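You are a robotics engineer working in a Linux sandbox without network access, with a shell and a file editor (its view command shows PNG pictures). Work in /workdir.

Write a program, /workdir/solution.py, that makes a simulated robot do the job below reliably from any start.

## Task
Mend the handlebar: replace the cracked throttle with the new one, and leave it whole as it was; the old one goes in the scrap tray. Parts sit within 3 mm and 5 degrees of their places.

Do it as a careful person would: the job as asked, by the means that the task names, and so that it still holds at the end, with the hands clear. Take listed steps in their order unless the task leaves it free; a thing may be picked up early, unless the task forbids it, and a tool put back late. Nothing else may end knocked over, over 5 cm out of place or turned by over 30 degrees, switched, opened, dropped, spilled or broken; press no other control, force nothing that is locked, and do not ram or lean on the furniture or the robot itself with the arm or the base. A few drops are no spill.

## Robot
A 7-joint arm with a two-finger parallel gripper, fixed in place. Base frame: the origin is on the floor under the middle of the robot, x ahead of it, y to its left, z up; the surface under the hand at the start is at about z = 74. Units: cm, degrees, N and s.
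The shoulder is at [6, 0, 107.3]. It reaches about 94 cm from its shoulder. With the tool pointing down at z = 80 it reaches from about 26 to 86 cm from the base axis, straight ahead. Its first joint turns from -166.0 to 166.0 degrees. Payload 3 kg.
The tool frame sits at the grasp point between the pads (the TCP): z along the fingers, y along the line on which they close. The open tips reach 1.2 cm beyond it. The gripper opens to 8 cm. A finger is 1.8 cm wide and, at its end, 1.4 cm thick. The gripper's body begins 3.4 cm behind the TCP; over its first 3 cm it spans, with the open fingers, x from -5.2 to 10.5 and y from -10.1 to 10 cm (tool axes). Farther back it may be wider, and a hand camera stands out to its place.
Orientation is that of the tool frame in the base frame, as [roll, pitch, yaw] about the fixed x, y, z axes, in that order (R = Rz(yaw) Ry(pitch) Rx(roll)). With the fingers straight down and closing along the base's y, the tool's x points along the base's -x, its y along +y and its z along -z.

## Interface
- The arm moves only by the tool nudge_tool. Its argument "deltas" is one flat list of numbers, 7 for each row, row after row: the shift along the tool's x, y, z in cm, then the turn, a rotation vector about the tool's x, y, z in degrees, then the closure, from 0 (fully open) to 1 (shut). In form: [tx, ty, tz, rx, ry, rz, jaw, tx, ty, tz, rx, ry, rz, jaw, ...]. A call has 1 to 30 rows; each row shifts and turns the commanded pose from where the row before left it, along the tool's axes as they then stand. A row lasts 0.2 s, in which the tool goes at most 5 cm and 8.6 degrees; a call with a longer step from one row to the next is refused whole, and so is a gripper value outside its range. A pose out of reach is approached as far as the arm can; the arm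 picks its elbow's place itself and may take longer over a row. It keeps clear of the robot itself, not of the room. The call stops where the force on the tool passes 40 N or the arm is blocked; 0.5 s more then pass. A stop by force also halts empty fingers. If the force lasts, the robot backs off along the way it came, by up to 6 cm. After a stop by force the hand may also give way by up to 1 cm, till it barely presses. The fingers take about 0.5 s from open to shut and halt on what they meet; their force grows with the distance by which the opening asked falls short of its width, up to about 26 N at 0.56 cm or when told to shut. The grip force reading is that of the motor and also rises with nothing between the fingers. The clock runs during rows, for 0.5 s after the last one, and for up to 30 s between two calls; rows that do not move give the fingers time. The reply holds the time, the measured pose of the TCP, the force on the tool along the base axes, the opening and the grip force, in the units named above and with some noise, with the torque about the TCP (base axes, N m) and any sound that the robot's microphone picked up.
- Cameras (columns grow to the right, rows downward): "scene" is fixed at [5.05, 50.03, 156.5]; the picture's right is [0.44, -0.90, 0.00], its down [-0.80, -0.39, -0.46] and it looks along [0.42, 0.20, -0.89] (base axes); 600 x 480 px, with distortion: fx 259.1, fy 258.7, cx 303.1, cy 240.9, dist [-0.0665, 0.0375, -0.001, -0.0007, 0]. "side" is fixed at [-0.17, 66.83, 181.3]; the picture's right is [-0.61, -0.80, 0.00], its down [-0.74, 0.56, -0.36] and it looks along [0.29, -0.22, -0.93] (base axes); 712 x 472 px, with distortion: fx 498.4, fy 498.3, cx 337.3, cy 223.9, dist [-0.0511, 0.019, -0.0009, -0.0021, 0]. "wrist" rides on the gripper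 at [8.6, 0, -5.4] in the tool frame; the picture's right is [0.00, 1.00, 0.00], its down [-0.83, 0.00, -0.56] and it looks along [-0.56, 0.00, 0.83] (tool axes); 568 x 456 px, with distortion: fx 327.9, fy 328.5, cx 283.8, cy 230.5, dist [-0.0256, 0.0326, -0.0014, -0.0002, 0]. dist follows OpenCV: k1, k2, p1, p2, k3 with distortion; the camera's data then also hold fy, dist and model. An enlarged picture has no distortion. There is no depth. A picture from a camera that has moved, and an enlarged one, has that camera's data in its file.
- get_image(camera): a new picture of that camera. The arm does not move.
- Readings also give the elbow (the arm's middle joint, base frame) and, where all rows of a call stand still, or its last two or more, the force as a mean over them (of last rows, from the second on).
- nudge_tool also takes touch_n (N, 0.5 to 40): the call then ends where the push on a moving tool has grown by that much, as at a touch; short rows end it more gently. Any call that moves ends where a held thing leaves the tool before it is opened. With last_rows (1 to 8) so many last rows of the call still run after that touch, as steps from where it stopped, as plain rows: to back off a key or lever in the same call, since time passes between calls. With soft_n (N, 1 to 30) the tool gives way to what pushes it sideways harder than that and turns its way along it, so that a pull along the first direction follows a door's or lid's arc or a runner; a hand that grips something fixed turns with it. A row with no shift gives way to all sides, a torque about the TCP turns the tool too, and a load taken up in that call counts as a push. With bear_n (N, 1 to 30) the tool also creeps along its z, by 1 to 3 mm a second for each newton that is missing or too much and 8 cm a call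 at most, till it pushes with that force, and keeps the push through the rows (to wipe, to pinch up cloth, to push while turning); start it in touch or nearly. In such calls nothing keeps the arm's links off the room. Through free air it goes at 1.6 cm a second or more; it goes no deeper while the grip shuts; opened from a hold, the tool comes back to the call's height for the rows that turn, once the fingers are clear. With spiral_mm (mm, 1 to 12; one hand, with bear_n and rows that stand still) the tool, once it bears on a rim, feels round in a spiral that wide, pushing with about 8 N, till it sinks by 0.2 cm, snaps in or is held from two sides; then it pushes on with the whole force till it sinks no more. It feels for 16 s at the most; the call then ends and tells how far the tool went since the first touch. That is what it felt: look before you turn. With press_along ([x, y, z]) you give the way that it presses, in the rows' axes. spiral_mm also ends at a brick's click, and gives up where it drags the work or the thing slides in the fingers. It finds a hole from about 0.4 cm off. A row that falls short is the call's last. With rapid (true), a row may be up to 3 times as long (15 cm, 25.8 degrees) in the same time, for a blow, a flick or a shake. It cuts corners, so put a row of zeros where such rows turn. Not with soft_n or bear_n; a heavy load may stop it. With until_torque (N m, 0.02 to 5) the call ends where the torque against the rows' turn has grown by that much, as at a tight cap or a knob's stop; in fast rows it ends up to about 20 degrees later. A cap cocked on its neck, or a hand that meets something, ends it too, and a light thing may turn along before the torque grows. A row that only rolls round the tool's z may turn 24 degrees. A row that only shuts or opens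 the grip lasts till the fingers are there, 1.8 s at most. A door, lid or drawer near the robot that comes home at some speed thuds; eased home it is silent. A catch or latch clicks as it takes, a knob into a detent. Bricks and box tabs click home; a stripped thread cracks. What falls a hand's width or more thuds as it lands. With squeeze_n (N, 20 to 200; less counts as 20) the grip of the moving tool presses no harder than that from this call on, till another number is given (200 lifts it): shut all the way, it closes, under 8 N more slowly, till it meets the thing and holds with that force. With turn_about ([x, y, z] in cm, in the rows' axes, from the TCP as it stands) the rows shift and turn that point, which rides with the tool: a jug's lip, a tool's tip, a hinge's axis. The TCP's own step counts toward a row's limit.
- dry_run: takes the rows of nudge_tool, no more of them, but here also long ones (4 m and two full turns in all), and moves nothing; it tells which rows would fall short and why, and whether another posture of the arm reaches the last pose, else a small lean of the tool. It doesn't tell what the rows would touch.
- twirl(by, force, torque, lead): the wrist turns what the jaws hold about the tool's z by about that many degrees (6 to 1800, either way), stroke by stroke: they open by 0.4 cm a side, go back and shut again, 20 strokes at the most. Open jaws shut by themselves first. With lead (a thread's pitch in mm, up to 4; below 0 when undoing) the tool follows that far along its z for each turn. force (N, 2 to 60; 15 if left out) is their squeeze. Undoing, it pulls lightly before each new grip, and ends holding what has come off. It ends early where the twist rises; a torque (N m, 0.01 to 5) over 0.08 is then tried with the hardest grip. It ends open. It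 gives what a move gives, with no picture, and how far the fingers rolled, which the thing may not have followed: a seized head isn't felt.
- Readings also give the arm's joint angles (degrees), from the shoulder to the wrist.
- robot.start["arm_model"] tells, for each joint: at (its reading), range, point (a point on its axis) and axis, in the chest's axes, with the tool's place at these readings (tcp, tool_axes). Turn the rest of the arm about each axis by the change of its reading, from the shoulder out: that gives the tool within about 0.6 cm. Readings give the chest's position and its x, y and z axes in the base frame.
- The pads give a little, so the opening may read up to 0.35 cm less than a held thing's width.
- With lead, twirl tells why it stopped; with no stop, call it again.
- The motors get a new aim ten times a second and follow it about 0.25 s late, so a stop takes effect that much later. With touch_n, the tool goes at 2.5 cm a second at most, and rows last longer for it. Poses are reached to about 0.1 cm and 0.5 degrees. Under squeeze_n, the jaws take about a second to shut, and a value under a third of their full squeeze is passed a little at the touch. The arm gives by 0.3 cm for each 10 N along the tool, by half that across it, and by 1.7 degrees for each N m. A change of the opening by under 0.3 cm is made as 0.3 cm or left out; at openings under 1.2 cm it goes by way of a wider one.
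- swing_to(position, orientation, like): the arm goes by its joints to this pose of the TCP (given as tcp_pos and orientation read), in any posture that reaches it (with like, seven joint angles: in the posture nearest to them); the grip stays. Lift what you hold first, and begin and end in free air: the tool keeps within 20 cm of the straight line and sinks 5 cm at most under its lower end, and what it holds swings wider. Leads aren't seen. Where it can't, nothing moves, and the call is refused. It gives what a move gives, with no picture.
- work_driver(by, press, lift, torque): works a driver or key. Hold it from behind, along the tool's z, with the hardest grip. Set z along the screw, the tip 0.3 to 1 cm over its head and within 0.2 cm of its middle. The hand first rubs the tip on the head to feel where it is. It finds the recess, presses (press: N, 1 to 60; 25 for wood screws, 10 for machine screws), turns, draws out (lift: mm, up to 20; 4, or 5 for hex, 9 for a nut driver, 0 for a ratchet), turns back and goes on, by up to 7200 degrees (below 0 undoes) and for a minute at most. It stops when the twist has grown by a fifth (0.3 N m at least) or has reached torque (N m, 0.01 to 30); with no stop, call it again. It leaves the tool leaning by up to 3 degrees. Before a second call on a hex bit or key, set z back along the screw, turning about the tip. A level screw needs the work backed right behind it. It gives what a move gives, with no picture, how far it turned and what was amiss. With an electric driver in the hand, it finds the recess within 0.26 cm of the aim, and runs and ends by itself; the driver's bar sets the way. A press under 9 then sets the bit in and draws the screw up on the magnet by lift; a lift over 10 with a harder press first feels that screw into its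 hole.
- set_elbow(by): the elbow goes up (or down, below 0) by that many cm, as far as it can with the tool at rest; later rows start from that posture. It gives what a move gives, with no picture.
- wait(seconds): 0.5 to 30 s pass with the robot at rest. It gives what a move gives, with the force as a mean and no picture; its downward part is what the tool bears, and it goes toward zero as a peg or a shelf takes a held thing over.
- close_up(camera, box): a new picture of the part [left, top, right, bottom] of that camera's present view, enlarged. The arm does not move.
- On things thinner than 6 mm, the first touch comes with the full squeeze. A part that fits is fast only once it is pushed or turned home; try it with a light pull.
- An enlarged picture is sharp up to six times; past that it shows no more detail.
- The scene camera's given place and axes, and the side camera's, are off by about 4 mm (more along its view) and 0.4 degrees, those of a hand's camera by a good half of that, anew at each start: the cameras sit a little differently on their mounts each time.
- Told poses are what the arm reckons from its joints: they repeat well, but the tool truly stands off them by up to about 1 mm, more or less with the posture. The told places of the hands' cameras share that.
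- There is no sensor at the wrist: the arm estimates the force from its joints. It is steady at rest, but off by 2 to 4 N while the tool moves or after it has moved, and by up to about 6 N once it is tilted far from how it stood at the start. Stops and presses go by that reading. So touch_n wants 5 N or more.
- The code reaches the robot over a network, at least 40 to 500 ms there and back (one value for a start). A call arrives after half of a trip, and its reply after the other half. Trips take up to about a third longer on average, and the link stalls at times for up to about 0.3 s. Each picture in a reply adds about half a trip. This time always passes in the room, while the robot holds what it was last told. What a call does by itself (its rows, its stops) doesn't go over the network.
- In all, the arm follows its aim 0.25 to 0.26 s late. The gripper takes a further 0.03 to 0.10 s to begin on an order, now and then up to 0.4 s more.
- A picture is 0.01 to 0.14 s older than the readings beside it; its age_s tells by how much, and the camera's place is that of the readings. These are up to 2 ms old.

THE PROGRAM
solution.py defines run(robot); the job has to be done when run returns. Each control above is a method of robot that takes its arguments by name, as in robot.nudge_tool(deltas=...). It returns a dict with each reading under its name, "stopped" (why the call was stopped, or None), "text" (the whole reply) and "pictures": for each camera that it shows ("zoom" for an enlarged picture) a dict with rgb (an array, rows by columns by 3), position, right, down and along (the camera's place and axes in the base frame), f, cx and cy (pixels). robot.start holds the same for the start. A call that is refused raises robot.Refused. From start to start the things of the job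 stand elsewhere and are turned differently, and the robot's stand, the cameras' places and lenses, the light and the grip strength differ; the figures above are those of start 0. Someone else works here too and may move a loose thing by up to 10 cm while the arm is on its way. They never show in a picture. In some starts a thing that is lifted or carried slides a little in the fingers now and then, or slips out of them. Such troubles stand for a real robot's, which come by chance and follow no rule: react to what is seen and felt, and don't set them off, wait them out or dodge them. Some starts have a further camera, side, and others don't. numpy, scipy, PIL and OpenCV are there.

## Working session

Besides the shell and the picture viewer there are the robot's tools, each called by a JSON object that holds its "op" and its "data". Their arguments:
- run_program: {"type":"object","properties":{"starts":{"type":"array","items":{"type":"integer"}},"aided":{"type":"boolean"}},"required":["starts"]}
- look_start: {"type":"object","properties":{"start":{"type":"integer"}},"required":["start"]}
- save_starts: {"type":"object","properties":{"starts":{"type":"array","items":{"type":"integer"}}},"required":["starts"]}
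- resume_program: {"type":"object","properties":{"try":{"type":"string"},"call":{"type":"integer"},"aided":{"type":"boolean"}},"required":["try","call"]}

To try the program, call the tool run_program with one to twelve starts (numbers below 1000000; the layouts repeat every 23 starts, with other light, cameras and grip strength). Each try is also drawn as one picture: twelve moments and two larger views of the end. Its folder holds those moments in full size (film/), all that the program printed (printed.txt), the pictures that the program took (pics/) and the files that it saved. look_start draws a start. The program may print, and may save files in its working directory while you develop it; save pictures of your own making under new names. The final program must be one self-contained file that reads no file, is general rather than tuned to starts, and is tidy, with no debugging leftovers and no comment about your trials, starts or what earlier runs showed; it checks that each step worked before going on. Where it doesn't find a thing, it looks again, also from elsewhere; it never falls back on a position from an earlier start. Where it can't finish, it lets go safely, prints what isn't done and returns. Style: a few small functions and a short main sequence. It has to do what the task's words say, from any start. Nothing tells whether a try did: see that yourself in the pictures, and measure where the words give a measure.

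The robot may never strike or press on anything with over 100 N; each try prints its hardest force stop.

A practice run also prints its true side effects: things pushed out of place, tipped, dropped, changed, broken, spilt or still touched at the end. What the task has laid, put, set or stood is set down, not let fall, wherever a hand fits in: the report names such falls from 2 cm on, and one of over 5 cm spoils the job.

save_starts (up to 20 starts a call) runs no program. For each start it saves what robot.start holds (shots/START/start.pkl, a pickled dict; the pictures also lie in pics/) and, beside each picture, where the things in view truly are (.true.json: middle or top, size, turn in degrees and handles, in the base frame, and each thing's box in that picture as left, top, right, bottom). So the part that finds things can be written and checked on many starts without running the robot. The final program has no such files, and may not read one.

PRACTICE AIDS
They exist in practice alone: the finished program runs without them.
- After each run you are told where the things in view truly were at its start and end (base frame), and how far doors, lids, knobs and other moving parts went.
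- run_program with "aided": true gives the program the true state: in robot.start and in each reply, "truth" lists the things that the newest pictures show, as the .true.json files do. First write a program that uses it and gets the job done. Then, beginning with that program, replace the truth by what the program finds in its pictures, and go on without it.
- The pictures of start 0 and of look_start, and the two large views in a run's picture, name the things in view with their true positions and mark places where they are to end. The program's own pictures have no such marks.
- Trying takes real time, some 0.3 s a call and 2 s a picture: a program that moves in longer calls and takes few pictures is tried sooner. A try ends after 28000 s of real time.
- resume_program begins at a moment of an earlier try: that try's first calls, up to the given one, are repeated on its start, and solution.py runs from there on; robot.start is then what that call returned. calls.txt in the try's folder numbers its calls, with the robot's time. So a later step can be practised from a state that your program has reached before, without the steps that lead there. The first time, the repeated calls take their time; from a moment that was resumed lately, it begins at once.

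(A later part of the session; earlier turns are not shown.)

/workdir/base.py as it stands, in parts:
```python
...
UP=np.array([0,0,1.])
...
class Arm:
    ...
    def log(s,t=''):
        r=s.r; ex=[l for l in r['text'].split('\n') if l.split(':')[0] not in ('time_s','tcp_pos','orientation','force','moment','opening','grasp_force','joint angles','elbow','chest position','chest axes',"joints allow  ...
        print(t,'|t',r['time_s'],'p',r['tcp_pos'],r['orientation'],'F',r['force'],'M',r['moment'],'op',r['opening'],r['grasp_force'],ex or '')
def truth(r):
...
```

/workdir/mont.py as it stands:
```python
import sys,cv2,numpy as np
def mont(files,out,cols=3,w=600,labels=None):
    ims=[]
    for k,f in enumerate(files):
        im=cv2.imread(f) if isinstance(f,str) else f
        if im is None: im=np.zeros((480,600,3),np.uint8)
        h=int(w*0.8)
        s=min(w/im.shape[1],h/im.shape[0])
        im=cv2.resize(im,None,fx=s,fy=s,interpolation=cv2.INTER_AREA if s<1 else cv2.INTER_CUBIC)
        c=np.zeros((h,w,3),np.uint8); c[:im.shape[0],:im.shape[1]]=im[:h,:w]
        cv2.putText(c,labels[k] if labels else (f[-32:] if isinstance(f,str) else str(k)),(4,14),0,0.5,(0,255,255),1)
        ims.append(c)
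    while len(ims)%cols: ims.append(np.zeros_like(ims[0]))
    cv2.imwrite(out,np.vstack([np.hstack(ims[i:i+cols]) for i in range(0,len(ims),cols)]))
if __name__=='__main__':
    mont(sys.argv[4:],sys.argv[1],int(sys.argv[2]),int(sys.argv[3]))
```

{"op": "run_program", "data": {"starts": [0,1,2,3], "aided": true}}

```text
start 0: the program crashed; ended at 3 s after 2 calls; force stops 0; side effects: none; picture: runs/006_start0/film.png
truly, at the start (base frame, cm): new throttle middle [37.6, 42.0, 77.3], turned -29.0 degrees; spacer collar middle [46.5, 47.7, 84.5], turned 45.0 degrees; half grip middle [49.3, 44.9, 84.5], turned 135.0 degrees; bar end cap middle [51.8, 42.3, 84.5], turned 135.0 degrees; cracked throttle middle [43.7, 50.5, 84.5], turned -45.0 degrees; scrap tray top [19.2, 53.1, 74.4], turned -45.0 degrees; parts rest middle [47.5, 36.4, 75.0], turned -29.0 degrees; scrap tray middle [19.2, 53.1, 75.5], turned -45.0 degrees
truly, at the end (base frame, cm): new throttle middle [37.6, 42.0, 77.3], turned -29.0 degrees; spacer collar middle [46.5, 47.7, 84.5], turned 45.0 degrees; half grip middle [49.3, 44.9, 84.5], turned 135.0 degrees; bar end cap middle [51.8, 42.3, 84.5], turned 135.0 degrees; cracked throttle middle [43.7, 50.5, 84.5], turned -45.0 degrees; scrap tray top [19.2, 53.1, 74.4], turned -45.0 degrees; parts rest middle [47.5, 36.4, 75.0], turned -29.0 degrees
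go err [-0.06  0.    0.  ] |t 2.2 p [30.37, 29.11, 112.0] [180.0, 0.2, -129.9] F [-1.8, 1.0, 0.6] M [0.02, 0.04, -0.05] op 8.0 0.0 
Traceback (most recent call last):
  File "solution.py", line 71, in run
    d=rot(UP,az)@np.array([1.,0,0]); a.go(np.array([6,0,112.])+38*d,frame(-d,-UP)); shot('sweep%d'%az)
                                                                                    ~~~~^^^^^^^^^^^^^^
  File "solution.py", line 67, in shot
    r=robot.get_image(camera='wrist'); D.append((l,r['pictures']['wrist'],pose(r),r.get('truth')));
                                                                          ~~~~^^^
  File "solution.py", line 7, in pose
    def pose(r): return np.array(r['tcp_pos'],float), Rot.from_euler('xyz',r['orientation'],degrees=True).as_matrix()
                                 ~^^^^^^^^^^^
KeyError: 'tcp_pos'

start 1: the program crashed; ended at 2 s after 2 calls; force stops 0; side effects: none; picture: runs/006_start1/film.png
truly, at the start (base frame, cm): new throttle middle [48.9, -31.3, 77.3], turned -128.0 degrees; spacer collar middle [51.2, -50.0, 84.5], turned -45.0 degrees; half grip middle [48.4, -52.9, 84.5], turned 45.0 degrees; bar end cap middle [45.9, -55.4, 84.5], turned 45.0 degrees; cracked throttle middle [54.0, -47.2, 84.5], turned -135.0 degrees; scrap tray top [59.7, -48.8, 74.4], turned -72.0 degrees; parts rest middle [41.9, -40.1, 75.0], turned -128.0 degrees
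truly, at the end (base frame, cm): new throttle middle [48.9, -31.3, 77.3], turned -128.0 degrees; spacer collar middle [51.2, -50.0, 84.5], turned -45.0 degrees; half grip middle [48.4, -52.9, 84.5], turned 45.0 degrees; bar end cap middle [45.9, -55.4, 84.5], turned 45.0 degrees; cracked throttle middle [54.0, -47.2, 84.5], turned -135.0 degrees; scrap tray top [59.7, -48.8, 74.4], turned -72.0 degrees; parts rest middle [41.9, -40.1, 75.0], turned -128.0 degrees
go err [-0.01 -0.05  0.01] |t 2.2 p [30.42, -29.16, 112.01] [180.0, 0.2, 129.8] F [-0.4, -1.0, -1.0] M [-0.07, -0.04, -0.18] op 7.99 0.1 
Traceback (most recent call last):
  File "solution.py", line 71, in run
    d=rot(UP,az)@np.array([1.,0,0]); a.go(np.array([6,0,112.])+38*d,frame(-d,-UP)); shot('sweep%d'%az)
                                                                                    ~~~~^^^^^^^^^^^^^^
  File "solution.py", line 67, in shot
    r=robot.get_image(camera='wrist'); D.append((l,r['pictures']['wrist'],pose(r),r.get('truth')));
                                                                          ~~~~^^^
  File "solution.py", line 7, in pose
    def pose(r): return np.array(r['tcp_pos'],float), Rot.from_euler('xyz',r['orientation'],degrees=True).as_matrix()
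                                 ~^^^^^^^^^^^
KeyError: 'tcp_pos'

start 2: the program crashed; ended at 3 s after 2 calls; force stops 0; side effects: none; picture: runs/006_start2/film.png
truly, at the start (base frame, cm): new throttle middle [45.9, 16.9, 77.3], turned -65.0 degrees; spacer collar middle [53.6, 26.5, 84.5], turned 45.0 degrees; half grip middle [56.4, 23.6, 84.5], turned 135.0 degrees; bar end cap middle [58.9, 21.1, 84.5], turned 135.0 degrees; cracked throttle middle [50.8, 29.3, 84.5], turned -45.0 degrees; scrap tray top [52.7, 32.7, 74.4], turned 101.0 degrees
truly, at the end (base frame, cm): new throttle middle [45.9, 16.9, 77.3], turned -65.0 degrees; spacer collar middle [53.6, 26.5, 84.5], turned 45.0 degrees; half grip middle [56.4, 23.6, 84.5], turned 135.0 degrees; bar end cap middle [58.9, 21.1, 84.5], turned 135.0 degrees; cracked throttle middle [50.8, 29.3, 84.5], turned -45.0 degrees; scrap tray top [52.7, 32.7, 74.4], turned 101.0 degrees; scrap tray middle [52.7, 32.7, 75.5], turned 101.0 degrees
go err [ 0.05 -0.02  0.05] |t 2.2 p [30.48, 29.09, 112.05] [179.9, 0.3, -129.8] F [0.5, 1.2, -0.1] M [-0.31, 0.11, -0.09] op 8.0 0.0 
Traceback (most recent call last):
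  File "solution.py", line 71, in run
    d=rot(UP,az)@np.array([1.,0,0]); a.go(np.array([6,0,112.])+38*d,frame(-d,-UP)); shot('sweep%d'%az)
                                                                                    ~~~~^^^^^^^^^^^^^^
  File "solution.py", line 67, in shot
    r=robot.get_image(camera='wrist'); D.append((l,r['pictures']['wrist'],pose(r),r.get('truth')));
                                                                          ~~~~^^^
  File "solution.py", line 7, in pose
    def pose(r): return np.array(r['tcp_pos'],float), Rot.from_euler('xyz',r['orientation'],degrees=True).as_matrix()
                                 ~^^^^^^^^^^^
KeyError: 'tcp_pos'

start 3: the program crashed; ended at 3 s after 2 calls; force stops 0; side effects: none; picture: runs/006_start3/film.png
truly, at the start (base frame, cm): new throttle middle [59.1, 37.4, 77.3], turned -37.0 degrees; spacer collar middle [64.2, 44.2, 84.5], turned 45.0 degrees; half grip middle [67.0, 41.3, 84.5], turned 135.0 degrees; bar end cap middle [69.5, 38.8, 84.5], turned 135.0 degrees; cracked throttle middle [61.4, 46.9, 84.5], turned -45.0 degrees; scrap tray top [36.8, 49.6, 74.4], turned -45.0 degrees
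truly, at the end (base frame, cm): new throttle middle [59.1, 37.4, 77.3], turned -37.0 degrees; spacer collar middle [64.2, 44.2, 84.5], turned 45.0 degrees; half grip middle [67.0, 41.3, 84.5], turned 135.0 degrees; bar end cap middle [69.5, 38.8, 84.5], turned 135.0 degrees; cracked throttle middle [61.4, 46.9, 84.5], turned -45.0 degrees; scrap tray top [36.8, 49.6, 74.4], turned -45.0 degrees
go err [-0.04 -0.04 -0.05] |t 2.5 p [30.39, -29.15, 111.95] [179.9, 0.1, 129.8] F [0.8, -0.5, 0.8] M [-0.07, 0.19, 0.09] op 7.99 0.0 
Traceback (most recent call last):
  File "solution.py", line 71, in run
    d=rot(UP,az)@np.array([1.,0,0]); a.go(np.array([6,0,112.])+38*d,frame(-d,-UP)); shot('sweep%d'%az)
                                                                                    ~~~~^^^^^^^^^^^^^^
  File "solution.py", line 67, in shot
    r=robot.get_image(camera='wrist'); D.append((l,r['pictures']['wrist'],pose(r),r.get('truth')));
                                                                          ~~~~^^^
  File "solution.py", line 7, in pose
    def pose(r): return np.array(r['tcp_pos'],float), Rot.from_euler('xyz',r['orientation'],degrees=True).as_matrix()
                                 ~^^^^^^^^^^^
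KeyError: 'tcp_pos'
```

```bash
cd /workdir; sed -i "s/pose(r),r.get('truth')/pose(a.r),r.get('truth')/" x1.py; python3 - <<'E'
s=open('base.py').read()
s=s.replace("ex or '')","ex or '',file=open('log.txt','a'))")
open('base.py','w').write(s)
E
cat base.py x1.py > solution.py
```

```text
(no output)
```

{"op": "run_program", "data": {"starts": [0,1,2,3,4,5], "aided": true}}

```text
start 0: the program ran to its end; ended at 35 s after 22 calls; force stops 0; side effects: none; picture: runs/007_start0/film.png
truly, at the start (base frame, cm): new throttle middle [37.6, 42.0, 77.3], turned -29.0 degrees; spacer collar middle [46.5, 47.7, 84.5], turned 45.0 degrees; half grip middle [49.3, 44.9, 84.5], turned 135.0 degrees; bar end cap middle [51.8, 42.3, 84.5], turned 135.0 degrees; cracked throttle middle [43.7, 50.5, 84.5], turned -45.0 degrees; scrap tray top [19.2, 53.1, 74.4], turned -45.0 degrees; parts rest middle [47.5, 36.4, 75.0], turned -29.0 degrees; scrap tray middle [19.2, 53.1, 75.5], turned -45.0 degrees
truly, at the end (base frame, cm): new throttle middle [37.6, 42.0, 77.3], turned -29.0 degrees; spacer collar middle [46.5, 47.7, 84.5], turned 45.0 degrees; half grip middle [49.3, 44.9, 84.5], turned 135.0 degrees; bar end cap middle [51.8, 42.3, 84.5], turned 135.0 degrees; cracked throttle middle [43.7, 50.5, 84.5], turned -45.0 degrees; scrap tray top [19.2, 53.1, 74.4], turned -45.0 degrees; parts rest middle [47.5, 36.4, 75.0], turned -29.0 degrees; leaflet middle [67.6, 55.9, 87.3], turned -38.0 degrees; scrap tray middle [19.2, 53.1, 75.5], turned -45.0 degrees
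DONE

start 1: the program ran to its end; ended at 32 s after 22 calls; force stops 0; side effects: none; picture: runs/007_start1/film.png
truly, at the start (base frame, cm): new throttle middle [48.9, -31.3, 77.3], turned -128.0 degrees; spacer collar middle [51.2, -50.0, 84.5], turned -45.0 degrees; half grip middle [48.4, -52.9, 84.5], turned 45.0 degrees; bar end cap middle [45.9, -55.4, 84.5], turned 45.0 degrees; cracked throttle middle [54.0, -47.2, 84.5], turned -135.0 degrees; scrap tray top [59.7, -48.8, 74.4], turned -72.0 degrees; parts rest middle [41.9, -40.1, 75.0], turned -128.0 degrees
truly, at the end (base frame, cm): new throttle middle [48.9, -31.3, 77.3], turned -128.0 degrees; spacer collar middle [51.2, -50.0, 84.5], turned -45.0 degrees; half grip middle [48.4, -52.9, 84.5], turned 45.0 degrees; bar end cap middle [45.9, -55.4, 84.5], turned 45.0 degrees; cracked throttle middle [54.0, -47.2, 84.5], turned -135.0 degrees; scrap tray middle [59.7, -48.8, 75.5], turned -72.0 degrees; parts rest middle [41.9, -40.1, 75.0], turned -128.0 degrees; leaflet middle [71.1, -71.4, 87.3], turned -136.0 degrees
DONE

start 2: the program ran to its end; ended at 33 s after 22 calls; force stops 0; side effects: none; picture: runs/007_start2/film.png
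truly, at the start (base frame, cm): new throttle middle [45.9, 16.9, 77.3], turned -65.0 degrees; spacer collar middle [53.6, 26.5, 84.5], turned 45.0 degrees; half grip middle [56.4, 23.6, 84.5], turned 135.0 degrees; bar end cap middle [58.9, 21.1, 84.5], turned 135.0 degrees; cracked throttle middle [50.8, 29.3, 84.5], turned -45.0 degrees; scrap tray top [52.7, 32.7, 74.4], turned 101.0 degrees
truly, at the end (base frame, cm): new throttle middle [45.9, 16.9, 77.3], turned -65.0 degrees; spacer collar middle [53.6, 26.5, 84.5], turned 45.0 degrees; half grip middle [56.4, 23.6, 84.5], turned 135.0 degrees; bar end cap middle [58.9, 21.1, 84.5], turned 135.0 degrees; cracked throttle middle [50.8, 29.3, 84.5], turned -45.0 degrees; scrap tray top [52.7, 32.7, 74.4], turned 101.0 degrees; scrap tray middle [52.7, 32.7, 75.5], turned 101.0 degrees; parts rest middle [50.6, 6.7, 75.0], turned -65.0 degrees; leaflet middle [77.7, 46.0, 87.3], turned -45.0 degrees
DONE

start 3: the program ran to its end; ended at 34 s after 22 calls; force stops 0; side effects: none; picture: runs/007_start3/film.png
truly, at the start (base frame, cm): new throttle middle [59.1, 37.4, 77.3], turned -37.0 degrees; spacer collar middle [64.2, 44.2, 84.5], turned 45.0 degrees; half grip middle [67.0, 41.3, 84.5], turned 135.0 degrees; bar end cap middle [69.5, 38.8, 84.5], turned 135.0 degrees; cracked throttle middle [61.4, 46.9, 84.5], turned -45.0 degrees; scrap tray top [36.8, 49.6, 74.4], turned -45.0 degrees
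truly, at the end (base frame, cm): new throttle middle [59.1, 37.4, 77.3], turned -37.0 degrees; spacer collar middle [64.2, 44.2, 84.5], turned 45.0 degrees; half grip middle [67.0, 41.3, 84.5], turned 135.0 degrees; bar end cap middle [69.5, 38.8, 84.5], turned 135.0 degrees; cracked throttle middle [61.4, 46.9, 84.5], turned -45.0 degrees; scrap tray top [36.8, 49.6, 74.4], turned -45.0 degrees; parts rest middle [68.1, 30.5, 75.0], turned -37.0 degrees; leaflet middle [88.0, 48.5, 87.3], turned -32.0 degrees; scrap tray middle [36.8, 49.6, 75.5], turned -45.0 degrees
DONE

start 4: the program ran to its end; ended at 34 s after 22 calls; force stops 0; side effects: none; picture: runs/007_start4/film.png
truly, at the start (base frame, cm): new throttle middle [51.5, -41.4, 77.3], turned -122.0 degrees; spacer collar middle [54.8, -53.6, 84.5], turned -45.0 degrees; half grip middle [51.9, -56.4, 84.5], turned 45.0 degrees; bar end cap middle [49.4, -58.9, 84.5], turned 45.0 degrees; cracked throttle middle [57.5, -50.8, 84.5], turned -135.0 degrees; scrap tray top [60.2, -26.2, 74.4], turned -135.0 degrees; scrap tray middle [60.2, -26.2, 75.5], turned -135.0 degrees
truly, at the end (base frame, cm): new throttle middle [51.5, -41.4, 77.3], turned -122.0 degrees; spacer collar middle [54.8, -53.6, 84.5], turned -45.0 degrees; half grip middle [51.9, -56.4, 84.5], turned 45.0 degrees; bar end cap middle [49.4, -58.9, 84.5], turned 45.0 degrees; cracked throttle middle [57.5, -50.8, 84.5], turned -135.0 degrees; scrap tray top [60.2, -26.2, 74.4], turned -135.0 degrees; parts rest middle [45.5, -50.9, 75.0], turned -122.0 degrees; leaflet middle [63.1, -73.3, 87.3], turned -137.0 degrees; scrap tray middle [60.2, -26.2, 75.5], turned -135.0 degrees
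DONE

start 5: the program ran to its end; ended at 40 s after 22 calls; force stops 0; side effects: none; picture: runs/007_start5/film.png
truly, at the start (base frame, cm): new throttle middle [54.9, 15.0, 77.3], turned -99.0 degrees; spacer collar middle [71.6, 5.9, 84.5], turned 0.0 degrees; half grip middle [71.6, 1.9, 84.5], turned 90.0 degrees; bar end cap middle [71.6, -1.7, 84.5], turned 90.0 degrees; cracked throttle middle [71.6, 9.8, 84.5], turned -90.0 degrees; scrap tray top [69.6, 14.9, 74.4], turned -116.0 degrees; parts rest middle [53.1, 3.8, 75.0], turned -99.0 degrees; scrap tray middle [69.6, 14.9, 75.5], turned -116.0 degrees
truly, at the end (base frame, cm): new throttle middle [54.9, 15.0, 77.3], turned -99.0 degrees; spacer collar middle [71.6, 5.9, 84.5], turned 0.0 degrees; half grip middle [71.6, 1.9, 84.5], turned 90.0 degrees; bar end cap middle [71.6, -1.7, 84.5], turned 90.0 degrees; cracked throttle middle [71.6, 9.8, 84.5], turned -90.0 degrees; scrap tray top [69.6, 14.9, 74.4], turned -116.0 degrees; scrap tray middle [69.6, 14.9, 75.5], turned -116.0 degrees; parts rest middle [53.1, 3.8, 75.0], turned -99.0 degrees; leaflet middle [99.1, 13.0, 87.3], turned -91.0 degrees
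DONE
```

```bash
cd /workdir; ls runs/007_start0; python3 - <<'E'
import pickle,numpy as np
from mont import mont
D=pickle.load(open('runs/007_start1/survey.pkl','rb'))
mont([d[1]['rgb'][:,:,::-1] for d in D],'pics/m1.png',4,480,[d[0] for d in D])
print([t for d in D for t in d[3] if t['name']=='leaflet'][0])
E
```

```text
calls.txt
film
film.png
log.txt
pics
printed.txt
solution.py
survey.pkl
{'name': 'leaflet', 'centre': [71.1, -71.4, 87.3], 'size': [42.0, 19.3, 26.5], 'yaw': -136.0, 'tilt': 0, 'foot_top_z': [74.0, 100.5]}
```

View /workdir/pics/m1.png

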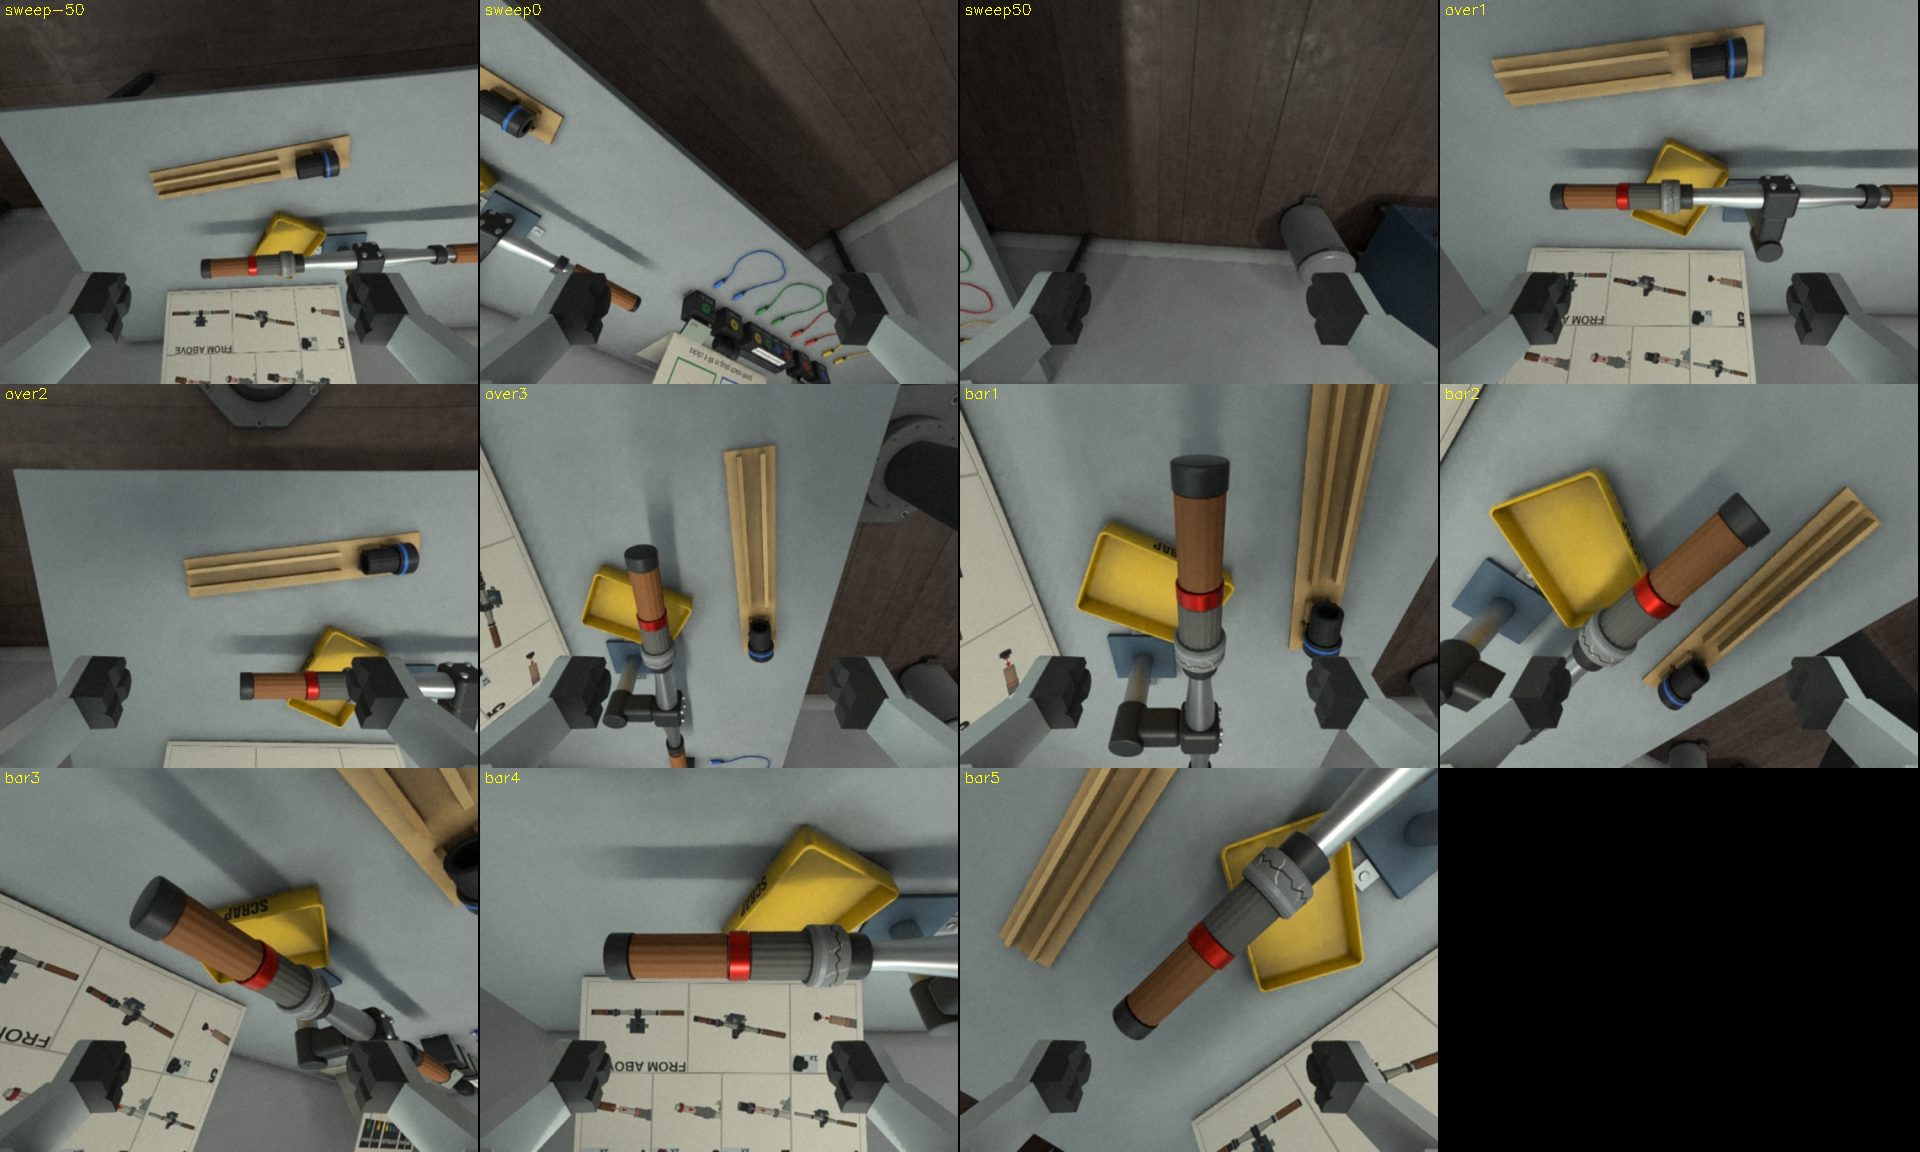

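{"op": "run_program", "data": {"starts": [6,7,8,9,14,16,17,21,22], "aided": true}}

```text
start 6: the program ran to its end; ended at 33 s after 22 calls; force stops 0; side effects: none; picture: runs/008_start6/film.png
truly, at the start (base frame, cm): new throttle middle [36.7, 46.2, 77.3], turned -29.0 degrees; spacer collar middle [46.5, 47.7, 84.5], turned 45.0 degrees; half grip middle [49.3, 44.9, 84.5], turned 135.0 degrees; bar end cap middle [51.8, 42.3, 84.5], turned 135.0 degrees; cracked throttle middle [43.7, 50.5, 84.5], turned -45.0 degrees; scrap tray top [19.2, 53.1, 74.4], turned -45.0 degrees; scrap tray middle [19.2, 53.1, 75.5], turned -45.0 degrees; parts rest middle [46.5, 40.7, 75.0], turned -29.0 degrees
truly, at the end (base frame, cm): new throttle middle [36.7, 46.2, 77.3], turned -29.0 degrees; spacer collar middle [46.5, 47.7, 84.5], turned 45.0 degrees; half grip middle [49.3, 44.9, 84.5], turned 135.0 degrees; bar end cap middle [51.8, 42.3, 84.5], turned 135.0 degrees; cracked throttle middle [43.7, 50.5, 84.5], turned -45.0 degrees; scrap tray top [19.2, 53.1, 74.4], turned -45.0 degrees; parts rest middle [46.5, 40.7, 75.0], turned -29.0 degrees; leaflet middle [57.3, 73.0, 87.3], turned -45.0 degrees; scrap tray middle [19.2, 53.1, 75.5], turned -45.0 degrees
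DONE

start 7: the program ran to its end; ended at 39 s after 22 calls; force stops 0; side effects: none; picture: runs/008_start7/film.png
truly, at the start (base frame, cm): new throttle middle [46.9, 44.9, 77.3], turned -46.0 degrees; spacer collar middle [57.1, 44.2, 84.5], turned 45.0 degrees; half grip middle [59.9, 41.3, 84.5], turned 135.0 degrees; bar end cap middle [62.5, 38.8, 84.5], turned 135.0 degrees; cracked throttle middle [54.3, 46.9, 84.5], turned -45.0 degrees; scrap tray top [29.8, 49.6, 74.4], turned -45.0 degrees; scrap tray middle [29.8, 49.6, 75.5], turned -45.0 degrees; parts rest middle [54.8, 36.8, 75.0], turned -46.0 degrees
truly, at the end (base frame, cm): new throttle middle [46.9, 44.9, 77.3], turned -46.0 degrees; spacer collar middle [57.1, 44.2, 84.5], turned 45.0 degrees; half grip middle [59.9, 41.3, 84.5], turned 135.0 degrees; bar end cap middle [62.5, 38.8, 84.5], turned 135.0 degrees; cracked throttle middle [54.3, 46.9, 84.5], turned -45.0 degrees; scrap tray top [29.8, 49.6, 74.4], turned -45.0 degrees; parts rest middle [54.8, 36.8, 75.0], turned -46.0 degrees; leaflet middle [80.9, 55.6, 87.3], turned -46.0 degrees; scrap tray middle [29.8, 49.6, 75.5], turned -45.0 degrees
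DONE

start 8: the program ran to its end; ended at 37 s after 22 calls; force stops 0; side effects: none; picture: runs/008_start8/film.png
truly, at the start (base frame, cm): new throttle middle [37.9, 35.7, 77.3], turned -40.0 degrees; spacer collar middle [57.1, 44.2, 84.5], turned 45.0 degrees; half grip middle [59.9, 41.3, 84.5], turned 135.0 degrees; bar end cap middle [62.5, 38.8, 84.5], turned 135.0 degrees; cracked throttle middle [54.3, 46.9, 84.5], turned -45.0 degrees; scrap tray top [47.9, 49.6, 74.4], turned -48.0 degrees; parts rest middle [46.6, 28.5, 75.0], turned -40.0 degrees
truly, at the end (base frame, cm): new throttle middle [37.9, 35.7, 77.3], turned -40.0 degrees; spacer collar middle [57.1, 44.2, 84.5], turned 45.0 degrees; half grip middle [59.9, 41.3, 84.5], turned 135.0 degrees; bar end cap middle [62.5, 38.8, 84.5], turned 135.0 degrees; cracked throttle middle [54.3, 46.9, 84.5], turned -45.0 degrees; scrap tray top [47.9, 49.6, 74.4], turned -48.0 degrees; scrap tray middle [47.9, 49.6, 75.5], turned -48.0 degrees; parts rest middle [46.6, 28.5, 75.0], turned -40.0 degrees; leaflet middle [79.8, 60.5, 87.3], turned -48.0 degrees
DONE

start 9: the program ran to its end; ended at 34 s after 22 calls; force stops 0; side effects: none; picture: runs/008_start9/film.png
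truly, at the start (base frame, cm): new throttle middle [37.3, 17.5, 77.3], turned -41.0 degrees; spacer collar middle [53.6, 26.5, 84.5], turned 45.0 degrees; half grip middle [56.4, 23.6, 84.5], turned 135.0 degrees; bar end cap middle [58.9, 21.1, 84.5], turned 135.0 degrees; cracked throttle middle [50.8, 29.3, 84.5], turned -45.0 degrees; scrap tray top [53.6, 31.8, 74.4], turned 155.0 degrees
truly, at the end (base frame, cm): new throttle middle [37.3, 17.5, 77.3], turned -41.0 degrees; spacer collar middle [53.6, 26.5, 84.5], turned 45.0 degrees; half grip middle [56.4, 23.6, 84.5], turned 135.0 degrees; bar end cap middle [58.9, 21.1, 84.5], turned 135.0 degrees; cracked throttle middle [50.8, 29.3, 84.5], turned -45.0 degrees; scrap tray top [53.6, 31.8, 74.4], turned 155.0 degrees; scrap tray middle [53.6, 31.8, 75.5], turned 155.0 degrees; parts rest middle [45.9, 10.1, 75.0], turned -41.0 degrees; leaflet middle [73.5, 45.5, 87.3], turned -47.0 degrees
DONE

start 14: the program ran to its end; ended at 35 s after 22 calls; force stops 0; side effects: none; picture: runs/008_start14/film.png
truly, at the start (base frame, cm): new throttle middle [18.1, 46.4, 77.3], turned -8.0 degrees; spacer collar middle [29.2, 56.6, 84.5], turned 90.0 degrees; half grip middle [33.2, 56.6, 84.5], turned 180.0 degrees; bar end cap middle [36.7, 56.6, 84.5], turned 180.0 degrees; cracked throttle middle [25.2, 56.6, 84.5], turned 0.0 degrees; scrap tray top [23.9, 60.2, 74.4], turned -25.0 degrees; parts rest middle [29.3, 44.8, 75.0], turned -8.0 degrees; scrap tray middle [23.9, 60.2, 75.5], turned -25.0 degrees
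truly, at the end (base frame, cm): new throttle middle [18.1, 46.4, 77.3], turned -8.0 degrees; spacer collar middle [29.2, 56.6, 84.5], turned 90.0 degrees; half grip middle [33.2, 56.6, 84.5], turned 180.0 degrees; bar end cap middle [36.7, 56.6, 84.5], turned 180.0 degrees; cracked throttle middle [25.2, 56.6, 84.5], turned 0.0 degrees; scrap tray top [23.9, 60.2, 74.4], turned -25.0 degrees; scrap tray middle [23.9, 60.2, 75.5], turned -25.0 degrees; parts rest middle [29.3, 44.8, 75.0], turned -8.0 degrees; leaflet middle [24.7, 83.9, 87.3], turned 8.0 degrees
DONE

start 16: the program ran to its end; ended at 31 s after 22 calls; force stops 0; side effects: none; picture: runs/008_start16/film.png
truly, at the start (base frame, cm): new throttle middle [62.4, 8.2, 77.3], turned -81.0 degrees; spacer collar middle [66.6, 5.9, 84.5], turned 0.0 degrees; half grip middle [66.6, 1.8, 84.5], turned 90.0 degrees; bar end cap middle [66.6, -1.7, 84.5], turned 90.0 degrees; cracked throttle middle [66.6, 9.8, 84.5], turned -90.0 degrees; scrap tray top [51.1, 29.0, 74.4], turned -90.0 degrees; parts rest middle [64.3, -3.0, 75.0], turned -81.0 degrees
truly, at the end (base frame, cm): new throttle middle [62.4, 8.2, 77.3], turned -81.0 degrees; spacer collar middle [66.6, 5.9, 84.5], turned 0.0 degrees; half grip middle [66.6, 1.8, 84.5], turned 90.0 degrees; bar end cap middle [66.6, -1.7, 84.5], turned 90.0 degrees; cracked throttle middle [66.6, 9.8, 84.5], turned -90.0 degrees; scrap tray top [51.1, 29.0, 74.4], turned -90.0 degrees; parts rest middle [64.3, -3.0, 75.0], turned -81.0 degrees; leaflet middle [92.3, 10.8, 87.3], turned -97.0 degrees; scrap tray middle [51.1, 29.0, 75.5], turned -90.0 degrees
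DONE

start 17: the program ran to its end; ended at 32 s after 22 calls; force stops 0; side effects: none; picture: runs/008_start17/film.png
truly, at the start (base frame, cm): new throttle middle [51.2, 30.9, 77.3], turned -51.0 degrees; spacer collar middle [64.2, 44.2, 84.5], turned 45.0 degrees; half grip middle [67.0, 41.3, 84.5], turned 135.0 degrees; bar end cap middle [69.5, 38.8, 84.5], turned 135.0 degrees; cracked throttle middle [61.4, 46.9, 84.5], turned -45.0 degrees; scrap tray top [36.8, 49.6, 74.4], turned -45.0 degrees; parts rest middle [58.4, 22.1, 75.0], turned -51.0 degrees
truly, at the end (base frame, cm): new throttle middle [51.2, 30.9, 77.3], turned -51.0 degrees; spacer collar middle [64.2, 44.2, 84.5], turned 45.0 degrees; half grip middle [67.0, 41.3, 84.5], turned 135.0 degrees; bar end cap middle [69.5, 38.8, 84.5], turned 135.0 degrees; cracked throttle middle [61.4, 46.9, 84.5], turned -45.0 degrees; scrap tray top [36.8, 49.6, 74.4], turned -45.0 degrees; leaflet middle [86.5, 54.1, 87.3], turned -33.0 degrees; parts rest middle [58.4, 22.1, 75.0], turned -51.0 degrees; scrap tray middle [36.8, 49.6, 75.5], turned -45.0 degrees
DONE

start 21: the program ran to its end; ended at 42 s after 22 calls; force stops 0; side effects: none; picture: runs/008_start21/film.png
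truly, at the start (base frame, cm): new throttle middle [40.9, 31.2, 77.3], turned -35.0 degrees; spacer collar middle [57.1, 44.2, 84.5], turned 45.0 degrees; half grip middle [59.9, 41.3, 84.5], turned 135.0 degrees; bar end cap middle [62.5, 38.8, 84.5], turned 135.0 degrees; cracked throttle middle [54.3, 46.9, 84.5], turned -45.0 degrees; scrap tray top [29.8, 49.6, 74.4], turned -45.0 degrees; parts rest middle [50.2, 24.7, 75.0], turned -35.0 degrees
truly, at the end (base frame, cm): new throttle middle [40.9, 31.2, 77.3], turned -35.0 degrees; spacer collar middle [57.1, 44.2, 84.5], turned 45.0 degrees; half grip middle [59.9, 41.3, 84.5], turned 135.0 degrees; bar end cap middle [62.5, 38.8, 84.5], turned 135.0 degrees; cracked throttle middle [54.3, 46.9, 84.5], turned -45.0 degrees; scrap tray top [29.8, 49.6, 74.4], turned -45.0 degrees; parts rest middle [50.2, 24.7, 75.0], turned -35.0 degrees; leaflet middle [75.8, 64.2, 87.3], turned -40.0 degrees; scrap tray middle [29.8, 49.6, 75.5], turned -45.0 degrees
DONE

start 22: the program ran to its end; ended at 34 s after 22 calls; force stops 0; side effects: none; picture: runs/008_start22/film.png
truly, at the start (base frame, cm): new throttle middle [69.0, -9.0, 77.3], turned -105.0 degrees; spacer collar middle [76.6, -9.1, 84.5], turned 0.0 degrees; half grip middle [76.6, -13.2, 84.5], turned 90.0 degrees; bar end cap middle [76.6, -16.7, 84.5], turned 90.0 degrees; cracked throttle middle [76.6, -5.2, 84.5], turned -90.0 degrees; scrap tray top [61.1, 14.0, 74.4], turned -90.0 degrees; scrap tray middle [61.1, 14.0, 75.5], turned -90.0 degrees
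truly, at the end (base frame, cm): new throttle middle [69.0, -9.0, 77.3], turned -105.0 degrees; spacer collar middle [76.6, -9.1, 84.5], turned 0.0 degrees; half grip middle [76.6, -13.2, 84.5], turned 90.0 degrees; bar end cap middle [76.6, -16.7, 84.5], turned 90.0 degrees; cracked throttle middle [76.6, -5.2, 84.5], turned -90.0 degrees; scrap tray top [61.1, 14.0, 74.4], turned -90.0 degrees; parts rest middle [66.1, -19.9, 75.0], turned -105.0 degrees; leaflet middle [100.2, -16.6, 87.3], turned -97.0 degrees; scrap tray middle [61.1, 14.0, 75.5], turned -90.0 degrees
DONE
```

```bash
cd /workdir; mkdir -p data; for d in runs/007_start* runs/008_start*; do cp $d/survey.pkl data/s${d##*start}.pkl; done; cat > dev.py <<'E'
import pickle,glob,numpy as np,cv2
from base import *
def load(i):
    D=pickle.load(open(f'data/s{i}.pkl','rb')); T={}
    for d in D:
        for t in d[3]:
            if 'centre' in t: T[t['name']]=t
    return {d[0]:d[1] for d in D},T,{d[0]:d[2] for d in D}
def project(c,P):
    d=np.asarray(P,float)-c['position']; R=np.array([c['right'],c['down'],c['along']])
    K=np.array([[c['f'],0,c['cx']],[0,c.get('fy',c['f']),c['cy']],[0,0,1]])
    q=cv2.projectPoints((d.reshape(-1,3)@R.T),np.zeros(3),np.zeros(3),K,np.array(c.get('dist',np.zeros(5)),float))[0]
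    return q.reshape(*d.shape[:-1],2)
def ortho(c,O,ex,ey,xr,yr,ppc=30,grid=1):
    xs=np.arange(xr[0]*ppc,xr[1]*ppc)/ppc; ys=np.arange(yr[1]*ppc,yr[0]*ppc,-1)/ppc
    P=O+xs[None,:,None]*ex+ys[:,None,None]*ey
    q=project(c,P).astype(np.float32); im=cv2.remap(c['rgb'][:,:,::-1],q[...,0],q[...,1],cv2.INTER_CUBIC).copy()
    for x in range(int(np.ceil(xr[0])),int(xr[1])):
        X=int((x-xr[0])*ppc); im[:8,X]=(0,255,0)
        if x%2==0: cv2.putText(im,str(x),(X-6,20),0,.35,(0,255,0))
        for y in range(int(np.ceil(yr[0])),int(yr[1])): 
            Y=min(int((yr[1]-y)*ppc),im.shape[0]-1); im[Y,X]=(0,255,0)
    for y in range(int(np.ceil(yr[0])),int(yr[1])):
        if y%2==0: cv2.putText(im,str(y),(0,int((yr[1]-y)*ppc)+4),0,.35,(0,255,0))
    return im
def yawv(y): return np.array([np.cos(np.radians(y)),np.sin(np.radians(y)),0])
E
python3 - <<'E'
from dev import *
V,T,_=load(9); r=T['parts rest']; ex=yawv(r['yaw']); ey=np.cross(UP,ex); c=np.array(r['centre'])
a=ortho(V['over1'],c+1*UP,ex,ey,(-20,20),(-5,5),45)
u=yawv(T['cracked throttle']['yaw']); n=np.cross(UP,u); E=np.array(T['bar end cap']['centre'])-.2*u
b=ortho(V['bar5'],E,u,n,(-19,3),(-3,3),45*40/22)
d=ortho(V['over3'],E,u,n,(-36,4),(-4,12),45)
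w=min(a.shape[1],b.shape[1],d.shape[1])
cv2.imwrite('pics/m1.png',np.vstack([a[:,:w],b[:,:w],d[:,:w]]))
E
```

```text
(no output)
```

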